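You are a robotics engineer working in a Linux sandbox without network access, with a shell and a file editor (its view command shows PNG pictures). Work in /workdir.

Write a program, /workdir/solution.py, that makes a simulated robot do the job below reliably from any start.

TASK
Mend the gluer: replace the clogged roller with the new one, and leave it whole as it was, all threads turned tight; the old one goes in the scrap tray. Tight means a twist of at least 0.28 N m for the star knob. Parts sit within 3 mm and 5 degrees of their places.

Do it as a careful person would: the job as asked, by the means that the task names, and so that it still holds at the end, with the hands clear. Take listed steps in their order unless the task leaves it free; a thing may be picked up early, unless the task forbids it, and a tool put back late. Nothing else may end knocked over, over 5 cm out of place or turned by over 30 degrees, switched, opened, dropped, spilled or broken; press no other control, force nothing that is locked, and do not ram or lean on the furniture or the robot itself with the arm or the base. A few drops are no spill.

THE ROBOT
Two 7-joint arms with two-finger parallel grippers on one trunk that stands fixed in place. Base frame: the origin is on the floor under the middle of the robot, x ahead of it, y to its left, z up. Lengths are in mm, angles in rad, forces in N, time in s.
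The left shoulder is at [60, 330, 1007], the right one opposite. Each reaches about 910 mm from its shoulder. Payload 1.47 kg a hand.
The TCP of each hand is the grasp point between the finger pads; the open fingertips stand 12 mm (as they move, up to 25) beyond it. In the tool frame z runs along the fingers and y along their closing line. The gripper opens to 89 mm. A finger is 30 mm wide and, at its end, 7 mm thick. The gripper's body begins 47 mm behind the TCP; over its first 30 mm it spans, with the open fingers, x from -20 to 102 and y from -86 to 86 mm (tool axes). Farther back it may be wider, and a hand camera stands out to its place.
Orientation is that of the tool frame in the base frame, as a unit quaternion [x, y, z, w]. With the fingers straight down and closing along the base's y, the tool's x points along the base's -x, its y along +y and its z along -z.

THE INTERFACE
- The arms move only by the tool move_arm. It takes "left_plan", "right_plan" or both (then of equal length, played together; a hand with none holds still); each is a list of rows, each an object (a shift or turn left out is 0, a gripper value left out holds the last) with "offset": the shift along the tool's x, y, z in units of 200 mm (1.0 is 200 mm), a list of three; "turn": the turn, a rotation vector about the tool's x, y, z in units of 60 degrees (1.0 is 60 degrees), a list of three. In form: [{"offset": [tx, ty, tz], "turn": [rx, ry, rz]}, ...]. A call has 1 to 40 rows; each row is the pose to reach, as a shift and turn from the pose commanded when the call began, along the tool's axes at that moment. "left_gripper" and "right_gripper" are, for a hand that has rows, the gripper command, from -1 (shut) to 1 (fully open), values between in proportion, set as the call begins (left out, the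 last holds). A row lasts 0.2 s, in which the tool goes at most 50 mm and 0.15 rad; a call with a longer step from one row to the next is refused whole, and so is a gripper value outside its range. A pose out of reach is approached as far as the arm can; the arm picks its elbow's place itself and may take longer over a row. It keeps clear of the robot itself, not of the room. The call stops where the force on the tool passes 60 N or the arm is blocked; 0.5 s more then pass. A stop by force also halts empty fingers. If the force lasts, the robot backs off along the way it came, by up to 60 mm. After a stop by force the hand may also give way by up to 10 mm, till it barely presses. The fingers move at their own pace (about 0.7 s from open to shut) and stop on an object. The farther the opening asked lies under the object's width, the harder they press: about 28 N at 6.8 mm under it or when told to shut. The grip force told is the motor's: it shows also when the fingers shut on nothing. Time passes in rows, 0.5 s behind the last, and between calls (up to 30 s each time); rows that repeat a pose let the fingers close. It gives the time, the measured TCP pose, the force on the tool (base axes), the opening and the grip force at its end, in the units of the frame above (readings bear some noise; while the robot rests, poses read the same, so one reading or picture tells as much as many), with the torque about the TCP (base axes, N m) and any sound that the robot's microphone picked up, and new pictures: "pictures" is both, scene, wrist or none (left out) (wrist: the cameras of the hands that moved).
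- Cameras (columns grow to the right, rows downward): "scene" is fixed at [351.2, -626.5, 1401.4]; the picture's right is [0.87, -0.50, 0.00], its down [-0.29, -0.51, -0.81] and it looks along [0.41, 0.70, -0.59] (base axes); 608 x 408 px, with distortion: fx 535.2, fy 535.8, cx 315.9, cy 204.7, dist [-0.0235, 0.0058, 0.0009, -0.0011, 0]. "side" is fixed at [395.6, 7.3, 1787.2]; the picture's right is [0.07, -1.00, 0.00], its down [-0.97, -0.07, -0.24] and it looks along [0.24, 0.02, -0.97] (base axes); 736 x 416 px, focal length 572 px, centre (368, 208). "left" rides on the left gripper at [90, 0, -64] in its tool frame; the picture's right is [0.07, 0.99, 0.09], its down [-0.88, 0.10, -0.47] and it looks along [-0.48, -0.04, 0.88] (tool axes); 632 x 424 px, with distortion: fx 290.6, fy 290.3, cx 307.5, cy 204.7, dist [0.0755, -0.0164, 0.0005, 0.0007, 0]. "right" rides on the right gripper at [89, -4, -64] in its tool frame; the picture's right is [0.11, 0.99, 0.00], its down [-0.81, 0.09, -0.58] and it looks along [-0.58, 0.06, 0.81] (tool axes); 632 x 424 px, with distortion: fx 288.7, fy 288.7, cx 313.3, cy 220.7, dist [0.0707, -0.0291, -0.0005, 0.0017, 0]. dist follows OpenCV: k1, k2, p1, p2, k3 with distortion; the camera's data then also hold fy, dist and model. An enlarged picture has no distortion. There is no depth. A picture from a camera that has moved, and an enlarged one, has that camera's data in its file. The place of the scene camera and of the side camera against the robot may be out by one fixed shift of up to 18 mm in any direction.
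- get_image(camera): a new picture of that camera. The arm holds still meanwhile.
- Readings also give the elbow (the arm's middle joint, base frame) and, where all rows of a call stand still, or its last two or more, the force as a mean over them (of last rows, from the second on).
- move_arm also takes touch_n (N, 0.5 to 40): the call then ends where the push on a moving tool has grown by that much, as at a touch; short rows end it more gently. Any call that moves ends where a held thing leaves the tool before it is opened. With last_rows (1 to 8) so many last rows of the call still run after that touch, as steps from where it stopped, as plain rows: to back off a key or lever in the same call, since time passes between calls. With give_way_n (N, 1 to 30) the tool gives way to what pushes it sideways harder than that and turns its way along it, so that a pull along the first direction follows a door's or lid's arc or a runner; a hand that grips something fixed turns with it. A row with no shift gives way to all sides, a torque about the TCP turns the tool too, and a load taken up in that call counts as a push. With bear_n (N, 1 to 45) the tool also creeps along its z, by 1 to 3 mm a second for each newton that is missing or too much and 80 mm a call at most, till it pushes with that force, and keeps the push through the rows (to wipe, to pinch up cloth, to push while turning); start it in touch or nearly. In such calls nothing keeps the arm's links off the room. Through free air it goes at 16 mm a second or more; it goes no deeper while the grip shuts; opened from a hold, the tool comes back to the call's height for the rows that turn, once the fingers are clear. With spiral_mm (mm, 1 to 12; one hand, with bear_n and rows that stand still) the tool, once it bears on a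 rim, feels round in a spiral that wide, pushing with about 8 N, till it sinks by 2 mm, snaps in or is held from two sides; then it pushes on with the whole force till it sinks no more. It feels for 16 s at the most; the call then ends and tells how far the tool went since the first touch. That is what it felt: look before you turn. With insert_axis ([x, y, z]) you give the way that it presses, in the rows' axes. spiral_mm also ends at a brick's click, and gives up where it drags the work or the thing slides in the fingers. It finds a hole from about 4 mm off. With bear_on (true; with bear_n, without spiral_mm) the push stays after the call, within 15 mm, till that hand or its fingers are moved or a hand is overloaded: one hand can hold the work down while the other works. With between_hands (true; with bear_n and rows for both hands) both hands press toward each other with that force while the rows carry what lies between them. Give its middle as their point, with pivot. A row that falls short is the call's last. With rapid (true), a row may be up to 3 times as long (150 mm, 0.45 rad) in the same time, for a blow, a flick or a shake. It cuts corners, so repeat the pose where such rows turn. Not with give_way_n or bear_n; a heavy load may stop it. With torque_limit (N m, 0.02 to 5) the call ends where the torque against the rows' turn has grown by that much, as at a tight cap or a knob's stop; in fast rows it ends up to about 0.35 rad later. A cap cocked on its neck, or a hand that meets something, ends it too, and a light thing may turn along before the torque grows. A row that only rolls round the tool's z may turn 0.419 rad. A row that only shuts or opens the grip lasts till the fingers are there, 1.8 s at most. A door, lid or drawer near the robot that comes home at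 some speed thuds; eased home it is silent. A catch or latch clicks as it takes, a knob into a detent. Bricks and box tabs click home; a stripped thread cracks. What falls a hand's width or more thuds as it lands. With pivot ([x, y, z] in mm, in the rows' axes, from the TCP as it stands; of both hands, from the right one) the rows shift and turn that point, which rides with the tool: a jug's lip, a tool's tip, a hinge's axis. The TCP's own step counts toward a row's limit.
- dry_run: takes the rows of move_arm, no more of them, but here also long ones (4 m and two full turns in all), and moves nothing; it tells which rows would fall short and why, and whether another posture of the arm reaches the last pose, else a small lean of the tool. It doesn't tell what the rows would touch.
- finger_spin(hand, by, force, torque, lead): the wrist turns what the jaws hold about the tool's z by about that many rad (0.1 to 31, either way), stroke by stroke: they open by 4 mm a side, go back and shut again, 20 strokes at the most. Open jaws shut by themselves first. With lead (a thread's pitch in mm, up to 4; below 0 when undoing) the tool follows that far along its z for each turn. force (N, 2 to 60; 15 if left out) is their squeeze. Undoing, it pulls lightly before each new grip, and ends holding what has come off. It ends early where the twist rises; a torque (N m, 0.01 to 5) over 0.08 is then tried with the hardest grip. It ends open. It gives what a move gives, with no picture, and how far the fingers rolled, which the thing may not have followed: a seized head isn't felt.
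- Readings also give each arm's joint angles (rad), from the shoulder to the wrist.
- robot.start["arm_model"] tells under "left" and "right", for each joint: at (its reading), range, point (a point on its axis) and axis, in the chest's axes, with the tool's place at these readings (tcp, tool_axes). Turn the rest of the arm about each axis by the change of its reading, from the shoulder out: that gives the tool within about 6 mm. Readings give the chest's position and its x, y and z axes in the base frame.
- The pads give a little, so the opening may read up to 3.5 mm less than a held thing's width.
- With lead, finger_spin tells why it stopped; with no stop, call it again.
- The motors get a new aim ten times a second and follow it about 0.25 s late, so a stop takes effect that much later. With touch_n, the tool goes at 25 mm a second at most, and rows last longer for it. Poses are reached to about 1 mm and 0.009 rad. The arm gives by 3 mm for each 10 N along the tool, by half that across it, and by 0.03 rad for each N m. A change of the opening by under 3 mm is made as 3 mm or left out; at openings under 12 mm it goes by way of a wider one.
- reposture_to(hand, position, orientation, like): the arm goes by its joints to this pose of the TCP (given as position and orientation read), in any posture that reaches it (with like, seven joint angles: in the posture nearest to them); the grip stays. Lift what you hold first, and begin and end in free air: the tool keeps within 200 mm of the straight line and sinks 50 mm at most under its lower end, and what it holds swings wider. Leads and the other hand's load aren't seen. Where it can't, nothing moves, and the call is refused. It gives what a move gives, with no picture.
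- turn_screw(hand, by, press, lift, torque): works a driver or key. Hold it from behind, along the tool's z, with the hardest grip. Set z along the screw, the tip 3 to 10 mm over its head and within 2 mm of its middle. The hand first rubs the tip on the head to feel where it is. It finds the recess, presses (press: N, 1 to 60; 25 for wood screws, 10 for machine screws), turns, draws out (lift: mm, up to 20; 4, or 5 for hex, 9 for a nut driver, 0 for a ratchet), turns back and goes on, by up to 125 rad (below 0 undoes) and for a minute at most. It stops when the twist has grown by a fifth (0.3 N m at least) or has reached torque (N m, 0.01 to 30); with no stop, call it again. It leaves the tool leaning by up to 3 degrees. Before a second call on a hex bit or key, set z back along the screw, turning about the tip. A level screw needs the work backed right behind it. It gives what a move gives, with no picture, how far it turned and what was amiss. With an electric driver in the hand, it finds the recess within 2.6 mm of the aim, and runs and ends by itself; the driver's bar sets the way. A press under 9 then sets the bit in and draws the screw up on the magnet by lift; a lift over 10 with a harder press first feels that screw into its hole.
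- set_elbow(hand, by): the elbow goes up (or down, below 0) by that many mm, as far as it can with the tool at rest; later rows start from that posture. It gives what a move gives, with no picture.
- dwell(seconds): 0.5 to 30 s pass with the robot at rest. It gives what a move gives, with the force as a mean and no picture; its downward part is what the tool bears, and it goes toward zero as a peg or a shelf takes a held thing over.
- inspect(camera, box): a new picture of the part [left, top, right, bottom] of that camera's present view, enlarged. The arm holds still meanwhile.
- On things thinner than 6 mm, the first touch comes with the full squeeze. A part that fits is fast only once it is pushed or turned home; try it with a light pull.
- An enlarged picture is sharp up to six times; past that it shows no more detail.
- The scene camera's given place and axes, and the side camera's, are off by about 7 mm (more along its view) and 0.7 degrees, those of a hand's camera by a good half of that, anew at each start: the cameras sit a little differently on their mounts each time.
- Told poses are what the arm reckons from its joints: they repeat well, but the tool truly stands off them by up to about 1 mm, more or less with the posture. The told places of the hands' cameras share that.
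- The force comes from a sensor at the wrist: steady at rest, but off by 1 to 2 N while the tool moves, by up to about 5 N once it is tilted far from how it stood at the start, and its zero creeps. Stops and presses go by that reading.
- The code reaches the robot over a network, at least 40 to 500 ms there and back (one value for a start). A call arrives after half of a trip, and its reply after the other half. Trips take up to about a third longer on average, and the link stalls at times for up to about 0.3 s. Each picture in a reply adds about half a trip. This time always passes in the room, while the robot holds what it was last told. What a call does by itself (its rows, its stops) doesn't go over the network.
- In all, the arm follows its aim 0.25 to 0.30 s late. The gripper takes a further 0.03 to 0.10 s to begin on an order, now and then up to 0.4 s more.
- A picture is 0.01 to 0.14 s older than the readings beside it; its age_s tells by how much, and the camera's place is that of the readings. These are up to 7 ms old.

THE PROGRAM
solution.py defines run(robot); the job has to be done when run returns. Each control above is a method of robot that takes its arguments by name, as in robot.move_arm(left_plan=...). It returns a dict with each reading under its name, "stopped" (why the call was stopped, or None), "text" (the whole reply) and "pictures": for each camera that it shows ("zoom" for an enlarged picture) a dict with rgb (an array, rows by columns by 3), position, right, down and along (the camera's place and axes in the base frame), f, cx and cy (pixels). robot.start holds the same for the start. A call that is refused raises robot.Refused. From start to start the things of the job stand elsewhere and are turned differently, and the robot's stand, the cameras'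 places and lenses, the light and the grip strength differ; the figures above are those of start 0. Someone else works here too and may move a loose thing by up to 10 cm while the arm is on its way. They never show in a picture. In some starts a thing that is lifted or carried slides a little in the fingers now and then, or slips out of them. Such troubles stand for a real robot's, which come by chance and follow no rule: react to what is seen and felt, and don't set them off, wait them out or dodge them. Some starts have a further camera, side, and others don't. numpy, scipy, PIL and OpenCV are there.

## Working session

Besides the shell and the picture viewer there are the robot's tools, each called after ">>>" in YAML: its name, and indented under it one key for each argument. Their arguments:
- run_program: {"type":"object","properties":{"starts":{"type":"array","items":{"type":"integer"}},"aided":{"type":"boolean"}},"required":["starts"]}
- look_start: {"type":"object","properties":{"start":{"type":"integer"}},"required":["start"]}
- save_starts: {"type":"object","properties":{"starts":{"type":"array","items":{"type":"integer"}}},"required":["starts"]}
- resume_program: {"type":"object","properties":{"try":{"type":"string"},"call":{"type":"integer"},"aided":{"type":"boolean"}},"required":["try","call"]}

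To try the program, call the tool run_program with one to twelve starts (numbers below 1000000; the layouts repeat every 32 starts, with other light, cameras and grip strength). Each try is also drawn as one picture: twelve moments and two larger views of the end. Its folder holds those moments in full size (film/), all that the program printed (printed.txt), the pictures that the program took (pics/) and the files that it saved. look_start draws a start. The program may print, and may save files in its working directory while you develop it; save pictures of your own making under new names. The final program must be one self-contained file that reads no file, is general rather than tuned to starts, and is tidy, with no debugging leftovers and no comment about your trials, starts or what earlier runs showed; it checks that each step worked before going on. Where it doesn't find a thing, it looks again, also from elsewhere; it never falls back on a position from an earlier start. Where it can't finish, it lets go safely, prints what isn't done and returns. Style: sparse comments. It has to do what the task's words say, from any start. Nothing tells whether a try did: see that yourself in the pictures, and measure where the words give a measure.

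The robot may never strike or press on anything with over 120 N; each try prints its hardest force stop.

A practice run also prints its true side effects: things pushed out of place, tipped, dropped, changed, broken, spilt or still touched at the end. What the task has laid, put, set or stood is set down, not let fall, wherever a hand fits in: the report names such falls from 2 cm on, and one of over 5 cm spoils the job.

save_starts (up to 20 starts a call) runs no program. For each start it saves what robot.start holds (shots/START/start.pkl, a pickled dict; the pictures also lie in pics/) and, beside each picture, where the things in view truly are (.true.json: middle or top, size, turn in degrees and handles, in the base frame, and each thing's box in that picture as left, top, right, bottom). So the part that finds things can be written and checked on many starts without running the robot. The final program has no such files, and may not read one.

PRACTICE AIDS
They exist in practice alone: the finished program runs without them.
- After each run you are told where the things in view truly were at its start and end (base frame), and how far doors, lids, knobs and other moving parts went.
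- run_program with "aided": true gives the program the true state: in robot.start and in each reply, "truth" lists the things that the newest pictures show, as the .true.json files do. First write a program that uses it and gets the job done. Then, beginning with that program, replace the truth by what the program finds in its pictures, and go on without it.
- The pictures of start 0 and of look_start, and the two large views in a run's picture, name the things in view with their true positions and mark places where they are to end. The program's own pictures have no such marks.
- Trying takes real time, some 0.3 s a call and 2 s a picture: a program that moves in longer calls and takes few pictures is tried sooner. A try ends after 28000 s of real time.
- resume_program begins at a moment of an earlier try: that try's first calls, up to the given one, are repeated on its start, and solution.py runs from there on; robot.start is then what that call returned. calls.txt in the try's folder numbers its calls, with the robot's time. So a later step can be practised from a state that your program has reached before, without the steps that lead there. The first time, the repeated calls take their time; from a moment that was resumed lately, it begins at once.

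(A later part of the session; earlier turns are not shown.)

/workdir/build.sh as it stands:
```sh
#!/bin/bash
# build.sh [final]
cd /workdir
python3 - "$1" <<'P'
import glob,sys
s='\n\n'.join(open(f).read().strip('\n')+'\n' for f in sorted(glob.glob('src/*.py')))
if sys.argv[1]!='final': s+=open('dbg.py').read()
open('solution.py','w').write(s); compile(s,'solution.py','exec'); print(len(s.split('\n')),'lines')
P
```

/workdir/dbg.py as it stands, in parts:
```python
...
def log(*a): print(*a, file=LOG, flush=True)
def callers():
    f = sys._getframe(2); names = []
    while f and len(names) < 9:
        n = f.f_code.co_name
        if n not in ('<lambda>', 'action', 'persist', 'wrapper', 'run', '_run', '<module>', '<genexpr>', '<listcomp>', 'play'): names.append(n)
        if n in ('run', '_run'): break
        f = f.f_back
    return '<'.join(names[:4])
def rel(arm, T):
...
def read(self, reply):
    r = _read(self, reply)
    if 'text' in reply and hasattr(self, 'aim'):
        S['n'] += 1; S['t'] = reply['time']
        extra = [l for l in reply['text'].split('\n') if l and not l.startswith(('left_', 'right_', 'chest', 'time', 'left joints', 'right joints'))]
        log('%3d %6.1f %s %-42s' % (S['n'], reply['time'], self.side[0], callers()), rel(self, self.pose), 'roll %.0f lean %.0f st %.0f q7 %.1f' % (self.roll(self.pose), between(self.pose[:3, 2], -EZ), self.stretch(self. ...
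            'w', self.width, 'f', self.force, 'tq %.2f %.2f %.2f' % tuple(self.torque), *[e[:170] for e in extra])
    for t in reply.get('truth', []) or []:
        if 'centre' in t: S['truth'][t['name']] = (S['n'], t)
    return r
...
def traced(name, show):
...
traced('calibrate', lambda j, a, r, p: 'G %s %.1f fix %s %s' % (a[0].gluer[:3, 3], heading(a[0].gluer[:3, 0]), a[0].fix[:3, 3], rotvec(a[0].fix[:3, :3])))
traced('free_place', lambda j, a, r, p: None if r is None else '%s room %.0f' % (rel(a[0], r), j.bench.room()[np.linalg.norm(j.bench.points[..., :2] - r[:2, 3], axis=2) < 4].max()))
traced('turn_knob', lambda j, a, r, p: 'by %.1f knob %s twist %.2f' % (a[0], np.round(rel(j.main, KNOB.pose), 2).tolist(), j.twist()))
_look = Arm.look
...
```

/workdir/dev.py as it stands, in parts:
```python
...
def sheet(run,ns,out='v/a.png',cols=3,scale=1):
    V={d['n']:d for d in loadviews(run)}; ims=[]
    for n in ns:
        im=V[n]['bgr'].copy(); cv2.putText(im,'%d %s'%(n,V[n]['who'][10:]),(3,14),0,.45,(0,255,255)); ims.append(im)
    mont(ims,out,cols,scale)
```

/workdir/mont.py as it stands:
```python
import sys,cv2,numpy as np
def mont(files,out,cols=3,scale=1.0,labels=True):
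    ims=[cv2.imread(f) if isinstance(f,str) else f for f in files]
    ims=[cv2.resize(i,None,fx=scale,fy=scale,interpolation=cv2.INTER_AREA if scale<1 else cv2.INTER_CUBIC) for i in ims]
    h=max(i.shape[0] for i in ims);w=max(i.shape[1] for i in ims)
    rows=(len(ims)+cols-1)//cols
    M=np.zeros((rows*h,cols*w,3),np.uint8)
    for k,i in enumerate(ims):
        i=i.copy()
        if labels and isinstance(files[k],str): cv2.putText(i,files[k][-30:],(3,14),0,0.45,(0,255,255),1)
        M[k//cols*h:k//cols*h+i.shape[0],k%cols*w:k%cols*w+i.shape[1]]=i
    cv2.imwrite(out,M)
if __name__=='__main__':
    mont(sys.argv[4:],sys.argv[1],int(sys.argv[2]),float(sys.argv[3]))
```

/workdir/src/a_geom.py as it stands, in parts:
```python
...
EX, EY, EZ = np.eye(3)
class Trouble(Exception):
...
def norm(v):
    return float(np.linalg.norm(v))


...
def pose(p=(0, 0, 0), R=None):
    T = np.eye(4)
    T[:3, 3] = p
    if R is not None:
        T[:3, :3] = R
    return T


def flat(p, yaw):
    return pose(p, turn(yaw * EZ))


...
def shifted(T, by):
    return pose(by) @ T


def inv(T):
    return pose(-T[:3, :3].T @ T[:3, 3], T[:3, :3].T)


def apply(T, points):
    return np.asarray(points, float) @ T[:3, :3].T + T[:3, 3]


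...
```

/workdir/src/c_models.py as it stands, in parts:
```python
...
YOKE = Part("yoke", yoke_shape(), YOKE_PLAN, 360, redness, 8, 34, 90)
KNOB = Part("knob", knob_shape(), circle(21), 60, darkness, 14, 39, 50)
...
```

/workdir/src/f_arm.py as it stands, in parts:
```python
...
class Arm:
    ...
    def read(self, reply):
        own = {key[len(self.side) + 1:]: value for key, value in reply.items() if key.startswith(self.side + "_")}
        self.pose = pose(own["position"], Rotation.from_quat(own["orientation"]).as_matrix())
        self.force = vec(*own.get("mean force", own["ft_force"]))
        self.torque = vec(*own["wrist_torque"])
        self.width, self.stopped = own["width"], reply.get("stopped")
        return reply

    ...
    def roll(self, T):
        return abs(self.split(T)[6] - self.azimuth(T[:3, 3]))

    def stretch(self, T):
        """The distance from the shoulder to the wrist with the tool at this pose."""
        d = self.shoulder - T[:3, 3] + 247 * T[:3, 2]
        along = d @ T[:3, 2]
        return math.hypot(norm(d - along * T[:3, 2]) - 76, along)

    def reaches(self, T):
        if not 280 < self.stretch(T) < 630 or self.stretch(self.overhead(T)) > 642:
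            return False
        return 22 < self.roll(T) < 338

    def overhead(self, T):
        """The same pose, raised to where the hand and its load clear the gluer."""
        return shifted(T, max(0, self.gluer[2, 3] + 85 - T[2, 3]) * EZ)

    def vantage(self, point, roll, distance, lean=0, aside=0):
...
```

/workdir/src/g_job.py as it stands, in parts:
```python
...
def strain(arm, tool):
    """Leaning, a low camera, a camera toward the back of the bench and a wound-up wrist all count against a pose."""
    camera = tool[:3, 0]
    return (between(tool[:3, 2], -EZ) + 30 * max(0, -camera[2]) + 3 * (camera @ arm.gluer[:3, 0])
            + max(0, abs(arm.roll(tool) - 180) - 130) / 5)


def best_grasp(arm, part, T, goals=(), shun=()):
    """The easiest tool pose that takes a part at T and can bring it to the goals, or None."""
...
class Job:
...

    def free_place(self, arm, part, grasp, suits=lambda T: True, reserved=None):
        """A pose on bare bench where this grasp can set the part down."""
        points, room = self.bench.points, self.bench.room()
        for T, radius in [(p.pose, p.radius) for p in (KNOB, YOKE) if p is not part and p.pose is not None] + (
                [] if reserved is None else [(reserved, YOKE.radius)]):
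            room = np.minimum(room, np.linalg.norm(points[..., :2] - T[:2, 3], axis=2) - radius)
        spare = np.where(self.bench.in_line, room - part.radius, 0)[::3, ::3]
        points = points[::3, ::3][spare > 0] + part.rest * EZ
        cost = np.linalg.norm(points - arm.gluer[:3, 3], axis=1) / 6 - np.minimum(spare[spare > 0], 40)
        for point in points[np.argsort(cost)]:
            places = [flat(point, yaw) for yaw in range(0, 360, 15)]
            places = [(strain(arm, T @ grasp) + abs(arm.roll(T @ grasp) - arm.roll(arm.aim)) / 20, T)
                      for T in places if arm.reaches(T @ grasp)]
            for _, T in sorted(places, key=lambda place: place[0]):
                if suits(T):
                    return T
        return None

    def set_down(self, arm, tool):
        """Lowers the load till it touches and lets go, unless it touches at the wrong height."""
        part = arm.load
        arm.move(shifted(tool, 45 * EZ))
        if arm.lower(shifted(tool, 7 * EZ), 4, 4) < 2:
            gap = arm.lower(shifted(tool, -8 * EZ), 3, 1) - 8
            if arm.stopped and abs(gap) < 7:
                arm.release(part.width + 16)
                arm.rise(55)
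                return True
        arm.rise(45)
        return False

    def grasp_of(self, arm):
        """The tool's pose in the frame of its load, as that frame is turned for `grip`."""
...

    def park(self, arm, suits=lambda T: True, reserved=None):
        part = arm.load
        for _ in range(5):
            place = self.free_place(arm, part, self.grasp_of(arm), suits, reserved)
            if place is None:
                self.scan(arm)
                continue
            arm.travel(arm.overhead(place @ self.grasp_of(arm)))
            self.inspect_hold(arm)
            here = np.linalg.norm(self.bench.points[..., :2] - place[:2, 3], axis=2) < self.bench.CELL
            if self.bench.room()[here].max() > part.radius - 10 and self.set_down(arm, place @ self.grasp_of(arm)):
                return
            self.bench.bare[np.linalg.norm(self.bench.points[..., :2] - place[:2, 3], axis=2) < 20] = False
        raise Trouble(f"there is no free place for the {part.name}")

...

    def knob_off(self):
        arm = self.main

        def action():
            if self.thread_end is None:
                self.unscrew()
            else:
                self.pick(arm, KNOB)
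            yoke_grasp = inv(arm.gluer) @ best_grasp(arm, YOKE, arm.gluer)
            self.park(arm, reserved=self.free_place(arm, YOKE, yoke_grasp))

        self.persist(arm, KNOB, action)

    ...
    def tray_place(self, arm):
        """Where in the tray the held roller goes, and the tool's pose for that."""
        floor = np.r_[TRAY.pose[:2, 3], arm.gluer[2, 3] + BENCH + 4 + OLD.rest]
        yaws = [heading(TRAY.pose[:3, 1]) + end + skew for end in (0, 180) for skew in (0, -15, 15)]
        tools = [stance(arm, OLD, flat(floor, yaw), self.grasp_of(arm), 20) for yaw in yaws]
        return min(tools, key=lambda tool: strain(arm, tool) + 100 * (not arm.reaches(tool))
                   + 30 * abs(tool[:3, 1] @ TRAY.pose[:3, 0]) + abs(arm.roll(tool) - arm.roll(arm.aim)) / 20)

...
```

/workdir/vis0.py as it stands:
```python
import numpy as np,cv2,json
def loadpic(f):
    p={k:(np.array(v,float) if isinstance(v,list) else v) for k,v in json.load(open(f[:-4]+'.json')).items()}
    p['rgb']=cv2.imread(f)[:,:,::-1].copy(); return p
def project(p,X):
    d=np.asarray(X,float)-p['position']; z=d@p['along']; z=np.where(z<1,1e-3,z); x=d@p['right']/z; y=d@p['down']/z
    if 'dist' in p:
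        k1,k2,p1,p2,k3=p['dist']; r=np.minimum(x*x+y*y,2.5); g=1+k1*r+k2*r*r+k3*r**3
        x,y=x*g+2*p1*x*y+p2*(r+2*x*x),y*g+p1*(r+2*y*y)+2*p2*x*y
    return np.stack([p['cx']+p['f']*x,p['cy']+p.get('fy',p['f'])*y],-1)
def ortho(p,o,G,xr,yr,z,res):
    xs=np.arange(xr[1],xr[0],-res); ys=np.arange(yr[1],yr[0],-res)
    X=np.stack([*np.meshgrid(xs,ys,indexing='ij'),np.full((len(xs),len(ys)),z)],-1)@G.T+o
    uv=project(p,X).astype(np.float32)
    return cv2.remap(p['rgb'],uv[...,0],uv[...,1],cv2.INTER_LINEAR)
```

```bash
cd /workdir && python3 - <<'E'
s=open('src/g_job.py').read()
a=s.index("    def free_place("); b=s.index("    def set_down(")
s=s[:a]+'''    def free_places(self, arm, part, grasp, margin=0):
        """Poses on bare bench where this grasp can set the part down, the best first."""
        points, room = self.bench.points, self.bench.room()
        for other in (KNOB, YOKE):
            if other is not part and other.pose is not None:
                room = np.minimum(room, np.linalg.norm(points[..., :2] - other.pose[:2, 3], axis=2) - other.radius)
        spare = np.where(self.bench.in_line, room - part.radius, 0)[::3, ::3]
        points = points[::3, ::3][spare > margin] + part.rest * EZ
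        cost = np.linalg.norm(points - arm.gluer[:3, 3], axis=1) / 6 - np.minimum(spare[spare > margin], 35)
        for point in points[np.argsort(cost)]:
            places = [T for T in (flat(point, yaw) for yaw in range(0, 360, 15)) if arm.reaches(T @ grasp)]
            yield from sorted(places, key=lambda T: strain(arm, T @ grasp) + arm.winding(T @ grasp) / 20)

'''+s[b:]
s=s.replace('''    def park(self, arm, suits=lambda T: True, reserved=None):
        part = arm.load
        for _ in range(5):
            place = self.free_place(arm, part, self.grasp_of(arm), suits, reserved)
''','''    def park(self, arm, *wishes):
        """Sets the load down on bare bench, at a place that meets the first wish that can be met."""
        part = arm.load
        for _ in range(5):
            places = list(self.free_places(arm, part, self.grasp_of(arm)))
            place = next((T for wish in (*wishes, lambda T: True) for T in places if wish(T)), None)
''')
s=s.replace('''            yoke_grasp = inv(arm.gluer) @ best_grasp(arm, YOKE, arm.gluer)
            self.park(arm, reserved=self.free_place(arm, YOKE, yoke_grasp))
''','''            self.park(arm, leaves_room(20), leaves_room(8), leaves_room(0))
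''').replace('''    def knob_off(self):
        arm = self.main

''','''    def knob_off(self):
        arm = self.main
        yoke_tool = best_grasp(arm, YOKE, arm.gluer)
        if yoke_tool is None:
            raise Trouble("the yoke is out of reach")

        def leaves_room(margin):
            places = self.free_places(arm, YOKE, inv(arm.gluer) @ yoke_tool, margin)
            points = np.array([T[:3, 3] for T in places]).reshape(-1, 3)
            return lambda T: (np.linalg.norm(points - T[:3, 3], axis=1) > KNOB.radius + YOKE.radius + 5).any()

''')
s=s.replace("abs(arm.roll(tool) - arm.roll(arm.aim)) / 20","arm.winding(tool) / 20")
open('src/g_job.py','w').write(s)
s=open('src/f_arm.py').read()
s=s.replace('''    def stretch(self''','''    def winding(self, T):
        return abs(self.roll(T) - self.roll(self.aim))

    def stretch(self''')
s=s.replace('''        """The same pose, raised to where the hand and its load clear the gluer."""
        return shifted(T, max(0, self.gluer[2, 3] + 85 - T[2, 3]) * EZ)
''','''        """The same pose, raised to where the hand and its load clear the things on the bench."""
        _, aside, height = apply(inv(self.gluer), T[:3, 3])
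        return shifted(T, max(0, np.interp(aside * self.sign, (220, 320), (85, 35)) - height) * EZ)
''')
open('src/f_arm.py','w').write(s)
s=open('dbg.py').read()
a=s.index("traced('free_place'"); b=s.index("traced('turn_knob'")
s=s[:a]+'''_fp = Job.free_places
def free_places(self, arm, part, grasp, margin=0):
    t = time.process_time(); r = list(_fp(self, arm, part, grasp, margin))
    log('      >> places', part.name, 'margin', margin, len({tuple(T[:2, 3]) for T in r}), 'cpu %.1f' % (time.process_time() - t)); return r
Job.free_places = free_places
'''+s[b:]
s=s.replace("*[e[:170] for e in extra]","*[e.replace('the force on the tool changed by as much as','touch').replace(' hand)',')')[:150] for e in extra]")
s=s.replace("'<genexpr>', '<listcomp>', 'play')","'<genexpr>', '<listcomp>', 'play', 'still', 'move')").replace("if n not in (","if n not in names and n not in (").replace("%-42s","%-36s").replace("names[:4]","names[:3]")
open('dbg.py','w').write(s)
E
sed -i "s/V\[n\]\['who'\]\[10:\]/V[n]['who']/" dev.py; ./build.sh; nproc
```

```text
1339 lines
2
```

>>> run_program:
  starts: [0]
  aided: true

```text
start 0: the program ran to its end; ended at 674 s after 281 calls; force stops 0; side effects: none; picture: runs/016_start0/film.png
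truly, at the start (base frame, mm): roller middle [696.0, -246.0, 768.0], turned -38.0 degrees; bearing yoke middle [635.0, 66.0, 822.0], turned -94.0 degrees; star knob middle [677.0, 63.0, 845.0], turned -130.0 degrees; clogged roller middle [614.0, 63.0, 806.0], turned -94.0 degrees; cem scrap top [660.0, 324.0, 744.0], turned -105.0 degrees; scrap tray middle [660.0, 324.0, 758.0], turned -105.0 degrees
truly, at the end (base frame, mm): roller middle [696.0, -246.0, 768.0], turned -38.0 degrees; bearing yoke middle [764.0, 573.0, 748.0], turned 119.0 degrees; star knob middle [612.0, 540.0, 754.0], turned 45.0 degrees; clogged roller middle [613.0, 64.0, 806.0], turned -94.0 degrees; cem scrap top [660.0, 324.0, 744.0], turned -105.0 degrees; scrap tray middle [660.0, 324.0, 758.0], turned -105.0 degrees; roller cradle middle [689.0, -246.0, 758.0], turned -95.0 degrees
Stopped: the clogged roller could not be taken. Not done: scrap the clogged roller, fit the new roller, put the yoke back, turn the knob tight, check the gluer.
```

```bash
cd /workdir; awk '/inspect_hold knob/{f=1} f' runs/016_start0/log.txt | cut -c1-210 | head -72; tail -1 runs/016_start0/log.txt
```

```text
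      >> inspect_hold knob True hold [-0.1 -0.  19.8] at [677.2  63.4 855.8] yaw 156.6 tilt 0.8 ERR [ 0.2  0.4 -0.2] -0.4 (tilt 0 age 0) [0.76] cpu 0.1
117  317.6 l rise<unscrew<knob_off                [42.2 -0.1 88.9] roll 240 lean 0 st 614 q7 0.9 w 39.2 f [-0.1 -0.1 -0.5] tq 0.02 0.00 0.01
      >> places yoke margin 20 22 cpu 0.1
      >> places yoke margin 8 39 cpu 0.1
      >> places yoke margin 0 45 cpu 0.2
      >> places knob margin 0 91 cpu 0.5
118  322.8 l travel<park<knob_off                 [-50.7 471.2  34. ] roll 264 lean 1 st 521 q7 1.2 w 39.2 f [-0.3  0.  -0.2] tq 0.02 -0.04 -0.01
119  323.8 l look<inspect_hold<park               [-50.7 471.   34.4] roll 264 lean 1 st 521 q7 1.2 w 39.2 f [-0.3 -0.2 -0.4] tq 0.04 -0.03 0.00
      >> inspect_hold knob True hold [-0.1 -0.2 20. ] at [610.9 539.9 836.4] yaw -135.0 tilt 0.5 ERR [-1.1  0.9 -0.6] 0.0 (tilt 1 age 0) [0.8] cpu 0.1
120  325.2 l set_down<park<knob_off               [-50.7 471.5  -1.4] roll 264 lean 1 st 515 q7 1.2 w 39.2 f [-0.2 -0.3 -0.1] tq 0.04 -0.01 0.01
121  327.9 l lower<set_down<park                  [-50.4 471.3 -39.1] roll 264 lean 1 st 513 q7 1.1 w 39.2 f [-0.2 -0.3 -0.4] tq 0.05 -0.02 0.00
122  331.2 l lower<set_down<park                  [-50.2 471.3 -48.3] roll 264 lean 1 st 513 q7 1.1 w 39.2 f [-0.2 -0.3  0.5] tq 0.04 -0.03 0.00 stopped in row 13 (left): touch was asked; the commanded pose now
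123  333.0 l release<set_down<park                [-50.2 471.3 -48.3] roll 264 lean 1 st 513 q7 1.1 w 54.8 f [-0.2 -0.3  0.3] tq 0.03 -0.03 0.01
124  334.8 l rise<set_down<park                   [-50.9 471.1   6.9] roll 264 lean 1 st 516 q7 1.2 w 54.8 f [-0.3 -0.2  0.5] tq 0.04 -0.02 -0.01
125  335.8 l travel<pick<yoke_off                 [-50.7 470.2  34.2] roll 264 lean 1 st 520 q7 1.2 w 54.8 f [-0.3 -0.1  0.1] tq 0.02 -0.02 0.00
126  339.2 l travel<pick<yoke_off                 [42.5  0.5 84.2] roll 290 lean 0 st 614 q7 1.8 w 54.8 f [-0.1  0.1  0.3] tq 0.00 -0.02 -0.01
127  340.7 l travel<pick<yoke_off                 [42.4 -0.  74.4] roll 290 lean 0 st 612 q7 1.8 w 50.0 f [-0.2 -0.1  0.4] tq 0.01 -0.02 0.00
128  341.7 l look<pick<yoke_off                   [42.4 -0.  74.5] roll 290 lean 0 st 612 q7 1.8 w 50.0 f [-0.2 -0.1  0.3] tq 0.02 -0.03 0.00
      >> spot yoke True at [635.   65.8 821.3] yaw -3.2 tilt 0.3 ERR [ 0.  -0.2 -0.7] 0.8 (tilt 0 age 0) [0.97] cpu 0.0
129  342.9 l pick<yoke_off                        [42.1 -1.  57.3] roll 290 lean 1 st 606 q7 1.7 w 50.0 f [-0.3  0.   0.4] tq 0.01 -0.04 0.00
130  346.8 l lower<pick<yoke_off                  [42.8 -0.8 18.7] roll 290 lean 0 st 600 q7 1.7 w 50.0 f [-0.1 -0.1  0.2] tq 0.03 -0.01 0.00
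131  347.8 l look<pick<yoke_off                   [42.8 -0.8 18.7] roll 290 lean 0 st 600 q7 1.7 w 50.0 f [-0.1 -0.2  0.2] tq 0.01 -0.01 0.00
      >> spot yoke True at [634.9  66.1 821.6] yaw -3.2 tilt 0.1 ERR [-0.1  0.1 -0.4] 0.8 (tilt 0 age 0) [0.98] cpu 0.0
132  349.8 l shut<close_on<pick                   [42.8 -0.8 18.8] roll 290 lean 0 st 600 q7 1.7 w 34.5 f [-0.3 -0.1  0.6] tq -0.09 -0.03 -0.03
133  351.4 l rise<pick<yoke_off                   [42.5 -0.8 63.4] roll 290 lean 1 st 607 q7 1.8 w 34.5 f [-0.2  0.  -2. ] tq 0.01 -0.08 -0.01
134  352.4 l look<inspect_hold<pick               [42.7 -0.6 63.2] roll 290 lean 0 st 608 q7 1.8 w 34.5 f [-0.3 -0.1 -2.1] tq 0.02 -0.08 0.00
      >> inspect_hold yoke True hold [  0.4 -42.5  18.8] at [635.2  66.2 866.2] yaw -3.1 tilt 0.3 ERR [-0.8  0.2 -0.8] 0.9 (tilt 0 age 0) [0.98] cpu 0.1
      >> places yoke margin 0 8 cpu 0.0
135  353.7 l travel<park<yoke_off                 [42.4 -0.5 84.8] roll 290 lean 0 st 612 q7 1.8 w 34.5 f [-0.1 -0.3 -1.6] tq 0.04 -0.07 0.00
136  359.0 l travel<park<yoke_off                 [ 63.8 491.7  35.6] roll 102 lean 1 st 635 q7 -1.4 w 34.5 f [-0.1 -0.1 -2.2] tq 0.01 0.03 0.01
137  360.0 l look<inspect_hold<park               [ 63.7 491.8  35.7] roll 102 lean 0 st 636 q7 -1.4 w 34.5 f [-0.2 -0.2 -2.1] tq 0.00 0.01 0.00
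      >> inspect_hold yoke True hold [ -0.  -42.2  19.5] at [762.9 575.2 838.1] yaw -149.8 tilt 0.5 ERR [-0.1  1.2 -0.9] 1.2 (tilt 0 age 0) [1.0] cpu 0.1
138  361.4 l set_down<park<yoke_off               [ 64.6 491.1  -7.8] roll 101 lean 0 st 631 q7 -1.4 w 34.5 f [-0.3 -0.3 -2. ] tq 0.02 0.01 0.00
139  364.1 l lower<set_down<park                  [ 65.  491.7 -45.6] roll 101 lean 0 st 630 q7 -1.4 w 34.5 f [-0.3 -0.1 -2. ] tq -0.01 0.00 0.00
140  367.6 l lower<set_down<park                  [ 64.8 491.2 -55.2] roll 101 lean 0 st 629 q7 -1.4 w 34.5 f [-0.1 -0.1 -1.1] tq 0.13 -0.08 -0.02 stopped in row 14 (left): touch was asked; the commanded pose n
141  369.2 l release<set_down<park                [ 64.7 491.2 -55.1] roll 101 lean 0 st 629 q7 -1.4 w 50.0 f [-0.4 -0.3  0. ] tq 0.04 -0.03 0.00
142  371.0 l rise<set_down<park                   [ 63.9 491.8  -0.8] roll 101 lean 0 st 632 q7 -1.4 w 50.0 f [-0.4 -0.2  0.1] tq 0.03 -0.05 0.00
143  372.8 l travel<search<scrap_old_roller       [ 63.3 491.9  33.5] roll 101 lean 0 st 635 q7 -1.4 w 50.0 f [-0.6 -0.3  0.5] tq 0.05 -0.09 0.00
144  376.4 l travel<search<scrap_old_roller       [ 21.7 270.2 139.5] roll 50 lean 0 st 572 q7 -2.2 w 88.8 f [-0.3 -0.1  0.2] tq 0.01 -0.04 0.00
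145  377.3 l look<search<scrap_old_roller         [ 21.6 270.2 139.5] roll 50 lean 0 st 572 q7 -2.2 w 88.8 f [-0.3 -0.2  0.2] tq 0.03 -0.04 0.00
146  381.1 l travel<search<scrap_old_roller       [ 20.9 270.3 138.3] roll 140 lean 0 st 571 q7 -0.7 w 88.8 f [-0.3 -0.3  0.2] tq 0.04 -0.04 -0.01
147  382.0 l look<search<scrap_old_roller         [ 20.9 270.2 138.5] roll 140 lean 0 st 571 q7 -0.7 w 88.8 f [-0.2 -0.2  0.4] tq 0.02 -0.04 0.01
      >> spot scrap tray True at [659.2 324.8 759. ] yaw 75.9 tilt 0.1 ERR [-0.8  0.8  1. ] 0.9 (tilt 0 age 0) [0.08, 1.0, 1.0] cpu 0.6
148  387.4 l travel<pick<scrap_old_roller         [-20.4   0.2  85.5] roll 292 lean 0 st 558 q7 1.9 w 88.8 f [-0.2  0.1  0.4] tq 0.01 -0.03 -0.01
149  389.2 l travel<pick<scrap_old_roller         [-20.   -0.7  54.9] roll 292 lean 0 st 551 q7 1.8 w 58.0 f [-0.3 -0.3  0.2] tq 0.05 -0.04 -0.01
150  390.9 l look<pick<scrap_old_roller           [-21.2   0.1  53.8] roll 292 lean 0 st 549 q7 1.8 w 58.0 f [-0.3 -0.2  0.3] tq 0.01 -0.02 0.01
      >> spot clogged roller True at [614.1  67.1 804.2] yaw -3.2 tilt 0.9 ERR [-0.3 -0.9 -1.8] 0.8 (tilt 0 age 0) [0.67, 0.55, 0.0, 0.33, 0.0, 0.0, 0.28, 0.25, 0.27, 0.3, 0.27, 0.31, 0.26, 0.19] cpu 0.3
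151  392.4 l pick<scrap_old_roller                [-20.9  -1.2  35.7] roll 292 lean 1 st 548 q7 1.9 w 58.0 f [-0.2  0.   0.5] tq 0.01 -0.02 0.01
152  396.3 l lower<pick<scrap_old_roller          [-21.1  -0.1  -3.7] roll 292 lean 1 st 542 q7 1.8 w 58.0 f [-0.3 -0.2  0.2] tq 0.04 -0.05 0.00
153  397.3 l look<pick<scrap_old_roller           [-21.2  -0.2  -3.7] roll 292 lean 1 st 542 q7 1.8 w 58.0 f [-0.3 -0.2  0.3] tq 0.05 -0.05 0.00
      >> spot clogged roller False at [614.1  67.1 804.2] yaw -3.2 tilt 0.9 ERR [-0.3 -0.9 -1.8] 0.8 (tilt 0 age 0) [0.53, 0.38, 0.39, 0.45, 0.25, 0.13, 0.12, 0.1, 0.0, 0.0, 0.0, 0.05, 0.0, 0.0] cpu 0.2
154  399.4 l rise<pick<scrap_old_roller           [-20.9  -1.   47.1] roll 292 lean 1 st 550 q7 1.9 w 58.0 f [-0.4 -0.2  0.1] tq 0.03 -0.05 0.00
155  400.6 l travel<pick<scrap_old_roller         [-20.8  -0.8  51.2] roll 292 lean 1 st 551 q7 1.9 w 58.0 f [-0.3  0.   0.1] tq 0.01 -0.06 0.01
156  401.6 l look<pick<scrap_old_roller           [-21.   -0.7  50.8] roll 292 lean 1 st 550 q7 1.9 w 58.0 f [-0.3 -0.3  0.1] tq 0.03 -0.04 0.01
      >> spot clogged roller True at [591.6  54.6 764.9] yaw 176.7 tilt 0.1 ERR [-22.8 -13.4 -41.1] -179.3 (tilt 0 age 0) [0.71, 0.48, 0.28, 0.32, 0.21, 0.22, 0.22, 0.29, 0.0, 0.76] cpu 0.2
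157  403.2 l travel<pick<scrap_old_roller         [-20.7  -0.6  85.4] roll 292 lean 1 st 558 q7 1.9 w 58.0 f [-0.3 -0.2  0.2] tq 0.03 -0.03 0.00
158  408.7 l travel<pick<scrap_old_roller         [-40.9 -13.3  84.8] roll 128 lean 0 st 544 q7 -0.8 w 58.0 f [ 0.  -0.1  0.3] tq 0.00 0.01 -0.01
159  409.9 l travel<pick<scrap_old_roller         [-42.8 -14.   84.2] roll 114 lean 0 st 542 q7 -1.1 w 58.0 f [-0.3 -0.3  0.2] tq 0.04 -0.05 0.01
160  411.1 l travel<pick<scrap_old_roller         [-38.6 -14.3  18.9] roll 114 lean 1 st 528 q7 -1.0 w 59.2 f [4.2 0.3 7.8] tq 0.10 -0.37 -0.02
161  412.1 l look<pick<scrap_old_roller           [-37.8 -14.2  18. ] roll 114 lean 1 st 528 q7 -1.0 w 59.2 f [ 4.5 -0.2  6.8] tq 0.11 -0.35 -0.02
      >> spot clogged roller False at [591.6  54.6 764.9] yaw 176.7 tilt 0.1 ERR [-21.8 -13.4 -41.1] -179.3 (tilt 22 age 0) [0.31, 0.31, 0.13, 0.21, 0.26, 0.3, 0.0, 0.0, 0.19, 0.19, 0.09, 0.2, 0.5, 0.46] cpu 0.
162  413.8 l travel<search<pick                   [-41.7 -14.2  77.6] roll 114 lean 0 st 542 q7 -1.1 w 58.0 f [-0.3 -0.1  0.3] tq 0.02 -0.04 0.00
163  416.6 l travel<search<pick                   [-42.3 -14.1 139. ] roll 50 lean 0 st 559 q7 -2.1 w 88.8 f [-0.4  0.   0.3] tq 0.00 -0.06 -0.01
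164  417.6 l look<search<pick                     [-42.5 -14.  138.6] roll 50 lean 0 st 559 q7 -2.1 w 88.8 f [-0.3 -0.1  0.1] tq 0.04 -0.04 0.00
165  421.2 l travel<search<pick                   [-42.3 -14.3 138.3] roll 140 lean 0 st 560 q7 -0.6 w 88.8 f [-0.3 -0.1  0.3] tq 0.03 -0.04 0.00
166  422.1 l look<search<pick                     [-42.4 -14.4 138.1] roll 140 lean 0 st 560 q7 -0.6 w 88.8 f [-0.4 -0.1  0.3] tq 0.02 -0.05 0.01
      >> spot clogged roller False at [591.6  54.6 764.9] yaw 176.7 tilt 0.1 ERR [-22.8 -13.4 -41.1] -179.3 (tilt 15 age 0) [0.26, 0.16, 0.18, 0.14, 0.45, 0.28, 0.28, 0.36, 0.22, 0.17, 0.19, 0.22, 0.43, 0.24] c
167  426.1 l travel<search<pick                   [-50.6 134.7 137.3] roll 50 lean 0 st 511 q7 -2.2 w 88.8 f [-0.3 -0.1  0. ] tq 0.01 -0.05 0.00
168  427.0 l look<search<pick                     [-50.8 135.  138.3] roll 50 lean 0 st 511 q7 -2.2 w 88.8 f [-0.3 -0.1  0.2] tq 0.02 -0.04 0.00
169  430.6 l travel<search<pick                   [-50.9 136.  138.1] roll 140 lean 0 st 511 q7 -0.7 w 88.8 f [-0.3 -0.1  0.3] tq 0.02 -0.05 0.01
170  431.6 l look<search<pick                     [-50.9 136.  138. ] roll 140 lean 0 st 511 q7 -0.7 w 88.8 f [-0.4 -0.2  0.3] tq 0.04 -0.06 0.00
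      >> spot clogged roller True at [594.1  55.9 765. ] yaw -3.2 tilt 0.1 ERR [-20.2 -12.1 -41. ] 0.8 (tilt 15 age 0) [0.8, 1.0] cpu 0.0
calls 281 pictures 73 sim 673.4 real 510
```

```bash
cd /workdir && ls && wc -l src/*.py dbg.py dev.py && cat build.sh
```

```text
build.sh
cal.pkl
dbg.py
dev.py
ex1.py
ex2.py
ex3.py
ex4.py
ex5.py
ex6.py
ex7.py
exh.py
kin0.py
lib0.py
mont.py
pics
runs
shots
solution.py
src
start0
t1.py
t10.py
t11.py
t12.py
t13.py
t2.py
t3.py
t4.py
t5.py
t6.py
t6b.py
t7.py
t8.py
t9.py
tab.py
v
vis0.py
   98 src/a_geom.py
   93 src/b_shape.py
   78 src/c_models.py
  131 src/d_view.py
  137 src/e_find.py
  151 src/f_arm.py
  567 src/g_job.py
   77 dbg.py
   44 dev.py
 1376 total
#!/bin/bash
# build.sh [final]
cd /workdir
python3 - "$1" <<'P'
import glob,sys
s='\n\n'.join(open(f).read().strip('\n')+'\n' for f in sorted(glob.glob('src/*.py')))
if sys.argv[1]!='final': s+=open('dbg.py').read()
open('solution.py','w').write(s); compile(s,'solution.py','exec'); print(len(s.split('\n')),'lines')
P
```

```bash
cd /workdir && cat src/a_geom.py src/b_shape.py src/c_models.py
```

```text
"""Replace the gluer's clogged roller: knob off, yoke off, swap rollers, yoke on, knob tight."""
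import copy
import math

import cv2
import numpy as np
from scipy.spatial.transform import Rotation

# Lengths are in mm and angles in degrees. Poses are 4 x 4 matrices.
EX, EY, EZ = np.eye(3)


class Trouble(Exception):
    pass


class Slipped(Trouble):
    pass


def vec(*values):
    return np.array(values, float)


def norm(v):
    return float(np.linalg.norm(v))


def unit(v):
    v = np.asarray(v, float)
    return v / np.maximum(np.linalg.norm(v, axis=-1, keepdims=True), 1e-9)


def wrap(angle, period=360.0):
    return (angle + period / 2) % period - period / 2


def turn(rotvec):
    return Rotation.from_rotvec(np.asarray(rotvec, float), degrees=True).as_matrix()


def rotvec(R):
    return Rotation.from_matrix(R).as_rotvec(degrees=True)


def pose(p=(0, 0, 0), R=None):
    T = np.eye(4)
    T[:3, 3] = p
    if R is not None:
        T[:3, :3] = R
    return T


def flat(p, yaw):
    return pose(p, turn(yaw * EZ))


def nudge(x):
    return pose(x[:3], turn(x[3:6]))


def tilt(axis, angle):
    return pose(R=turn(angle * axis))


def shifted(T, by):
    return pose(by) @ T


def inv(T):
    return pose(-T[:3, :3].T @ T[:3, 3], T[:3, :3].T)


def apply(T, points):
    return np.asarray(points, float) @ T[:3, :3].T + T[:3, 3]


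def heading(v):
    return math.degrees(math.atan2(v[1], v[0]))


def ray(yaw):
    return vec(math.cos(math.radians(yaw)), math.sin(math.radians(yaw)), 0)


def between(a, b):
    return math.degrees(math.acos(np.clip(unit(a) @ unit(b), -1, 1)))


def rectangle(x0, x1, y0, y1):
    return [(x0, y0), (x1, y0), (x1, y1), (x0, y1)]


def circle(r, n=16, centre=(0, 0)):
    a = np.arange(n) * 2 * math.pi / n
    return np.c_[np.cos(a), np.sin(a)] * r + centre


# ---------------------------------------------------------------- shapes

RED, GREEN, BLUE, ANY = range(4)
ALONG_Y = pose(R=turn(-90 * EX))


class Shape:
    """Convex solids, which hide things, and samples of rounded edges, which are fitted."""

    def __init__(self):
        self.solids = []
        self.edges = np.zeros((0, 14))

    def solid(self, polygon, z0, z1, frame=None):
        a = np.asarray(polygon, float)
        side = unit(np.roll(a, -1, 0) - a)
        n = np.r_[np.c_[side[:, 1], -side[:, 0], 0 * side[:, 0]], [EZ, -EZ]]
        d = np.r_[(n[:-2, :2] * a).sum(1), z1, -z0]
        if frame is not None:
            n = n @ frame[:3, :3].T
            d = d + n @ frame[:3, 3]
        self.solids.append((n, d))
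        return self

    def edge(self, a, b, n1, n2, radius, colour, frame, margin=0.0, gap=2.5):
        length = norm(b - a) - 2 * margin
        if length <= 0:
            return
        frame = np.eye(4) if frame is None else frame
        t = unit(b - a)
        count = max(1, round(length / gap))
        s = margin + (np.arange(count) + 0.5) * length / count
        core = apply(frame, a + s[:, None] * t - radius * (n1 + n2) / (1 + n1 @ n2))
        rest = np.r_[(np.array([t, n1, n2]) @ frame[:3, :3].T).ravel(), radius, colour]
        self.edges = np.r_[self.edges, np.c_[core, np.tile(rest, (count, 1))]]

    def outline(self, polygon, z0, z1, colour, fillet=0.0, corner=0.0, frame=None, faces=(-1, 1), uprights=True):
        a = np.c_[np.asarray(polygon, float), np.zeros(len(polygon))]
        b = np.roll(a, -1, 0)
        out = np.cross(unit(b - a), EZ)
        for i in range(len(a)):
            for s in faces:
                z = EZ * (z1 if s > 0 else z0)
                self.edge(a[i] + z, b[i] + z, out[i], s * EZ, fillet, colour, frame, corner)
            if uprights and np.cross(out[i - 1], out[i])[2] > 0:
                self.edge(a[i] + z0 * EZ, a[i] + z1 * EZ, out[i - 1], out[i], corner, colour, frame, fillet + 0.5)
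        return self

    def block(self, x0, x1, y0, y1, z0, z1, colour=None, **options):
        polygon = rectangle(x0, x1, y0, y1)
        if colour is not None:
            self.outline(polygon, z0, z1, colour, **options)
        return self.solid(polygon, z0, z1)

    def rod(self, r, z0, z1, colour=None, frame=None, fillet=0.0, faces=(-1, 1)):
        if colour is not None:
            self.outline(circle(r, max(16, int(2.5 * r))), z0, z1, colour, fillet, 0, frame, faces, False)
            self.outline(rectangle(-r, r, -r, r), z0, z1, colour, fillet, r, frame, ())
        return self.solid(circle(r), z0, z1, frame)

    def grown(self, by):
        shape = Shape()
        shape.solids = [(n, limit + by) for n, limit in self.solids]
        return shape

    def hides(self, T, points, eye):
        local = inv(T)
        p = apply(local, points)
        d = apply(local, eye) - p
        hidden = np.zeros(len(p), bool)
        for n, limit in self.solids:
            room, rate = limit - 0.6 - p @ n.T, d @ n.T
            t = room / np.where(abs(rate) < 1e-9, 1e-9, rate)
            enter = np.where(rate < -1e-9, t, 0).max(1)
            leave = np.where(rate >= -1e-9, t, 1).min(1)
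            hidden |= leave > enter
        return hidden


def fingertip(width):
    """How far the fingertips stand beyond the TCP at this opening."""
    return math.sqrt(55 ** 2 - (width / 2 - 8.9) ** 2) - 30


def fingers(width):
    tip, shape = fingertip(width), Shape()
    for s in (-1, 1):
        for half, thick, z1 in ((17.5, 10, tip + 3), (17.5, 16, tip - 10), (19, 45, tip - 34)):
            y = sorted((s * (width / 2 - 2), s * (width / 2 + thick)))
            shape.block(-half, half, *y, -60, z1)
    return shape


# ---------------------------------------------------------------- the gluer's parts

# The gluer's frame has its origin in the middle of the yoke, x toward the knob and y away from the motor.
BENCH = -82
STUD = vec(42, 0, 0)
KNOB_SEAT = pose(STUD + 22 * EZ)
ROLLER_SEAT = pose((-21, 0, -16))
PITCH = 1.25
YOKE_PLAN = [(-59, -62), (59, -62), (59, 62), (-59, 62), (-59, 48), (25, 48), (25, -48), (-59, -48)]


def yoke_shape():
    shape = Shape().outline(YOKE_PLAN, -8, 8, RED, 1, 4)
    return shape.block(25, 58, -61, 61, -8, 8).block(-58, 58, 48, 62, -8, 8).block(-58, 58, -62, -48, -8, 8)


def knob_shape():
    star = circle(1, 48) * (19.65 + 2.3 * np.cos(np.arange(48) * math.pi / 4))[:, None]
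    shape = Shape().outline(star, -0.5, 13.7, ANY, 2).rod(17, 0, 13.5).rod(11, -14, 0, ANY, faces=(-1,))
    for yaw in (0, 60, 120):
        shape.solid([(21.5, 0), (17, 5), (-17, 5), (-21.5, 0), (-17, -5), (17, -5)], 0, 13.5, flat((0, 0, 0), yaw))
    return shape


def roller_shape(colour):
    """The axis runs along y, with the gear at -y."""
    shape = Shape().rod(21.2, -40, 40, colour, ALONG_Y, 0.5).rod(18.2, -74, -66, ANY, ALONG_Y)
    for r, y0, y1, faces in ((9.5, 40, 46, (1,)), (9.5, -46, -40, (-1,)), (6, 46, 66, (1,)), (6, -66, -46, ())):
        shape.rod(r, y0, y1, ANY, ALONG_Y, faces=faces)
    return shape


def frame_shape():
    shape = Shape().block(-82, 73, -164, 99, BENCH, -71, GREEN, fillet=1, corner=6)
    shape.block(-61, 19, 48, 60, -71, -8).block(-61, 19, -60, -48, -71, -8).block(-60, 19, -48, 48, -71, -36)
    return shape.block(25, 58, -19, 19, -71, -8).block(-52, 42, -160, -94, -71, -22)


def tray_shape():
    return Shape().outline(rectangle(-100, 100, -65, 65), -17.5, 17.5, RED, 1, 8)


def redness(r, g, b):
    return (r - g - np.maximum(g - b, 0)) / (r + g) / 0.2


def blueness(r, g, b):
    return (b - np.maximum(r, g)) / (b + np.maximum(r, g)) / 0.15 - 0.6


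def brownness(r, g, b):
    return np.minimum(r - b, 3 * (g - b)) / (r + b) / 0.1 - np.clip(redness(r, g, b) - 0.5, 0, 9) * 2


def darkness(r, g, b):
    colour = np.std([r, g, b], axis=0) / np.mean([r, g, b], axis=0)
    return np.maximum((0.75 - g) / 0.4, (b - r) / (b + r) / 0.12) - np.clip(colour - 0.25, 0, 9) * 8


class Part:
    """A loose thing: its shape, its plan view and colour, and where it was last seen.

    `rest` is the height of its middle over the bench, `width` where it is gripped, `radius` the room it needs.
    """

    def __init__(self, name, shape, plan, period, tone, rest, width=0.0, radius=0.0):
        self.name, self.shape, self.plan, self.period = name, shape, np.asarray(plan, float), period
        self.tone, self.rest, self.width, self.radius = tone, rest, width, radius
        self.envelope = shape.grown(6)
        self.pose = None


FRAME = frame_shape()
YOKE = Part("yoke", yoke_shape(), YOKE_PLAN, 360, redness, 8, 34, 90)
KNOB = Part("knob", knob_shape(), circle(21), 60, darkness, 14, 39, 50)
OLD = Part("clogged roller", roller_shape(ANY), rectangle(-21, 21, -40, 40), 180, brownness, 21, 41.5, 85)
NEW = Part("new roller", roller_shape(BLUE), rectangle(-21, 21, -40, 40), 180, blueness, 21, 41.5, 85)
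TRAY = Part("scrap tray", tray_shape(), rectangle(-100, 100, -65, 65), 180, redness, 17.5)
```

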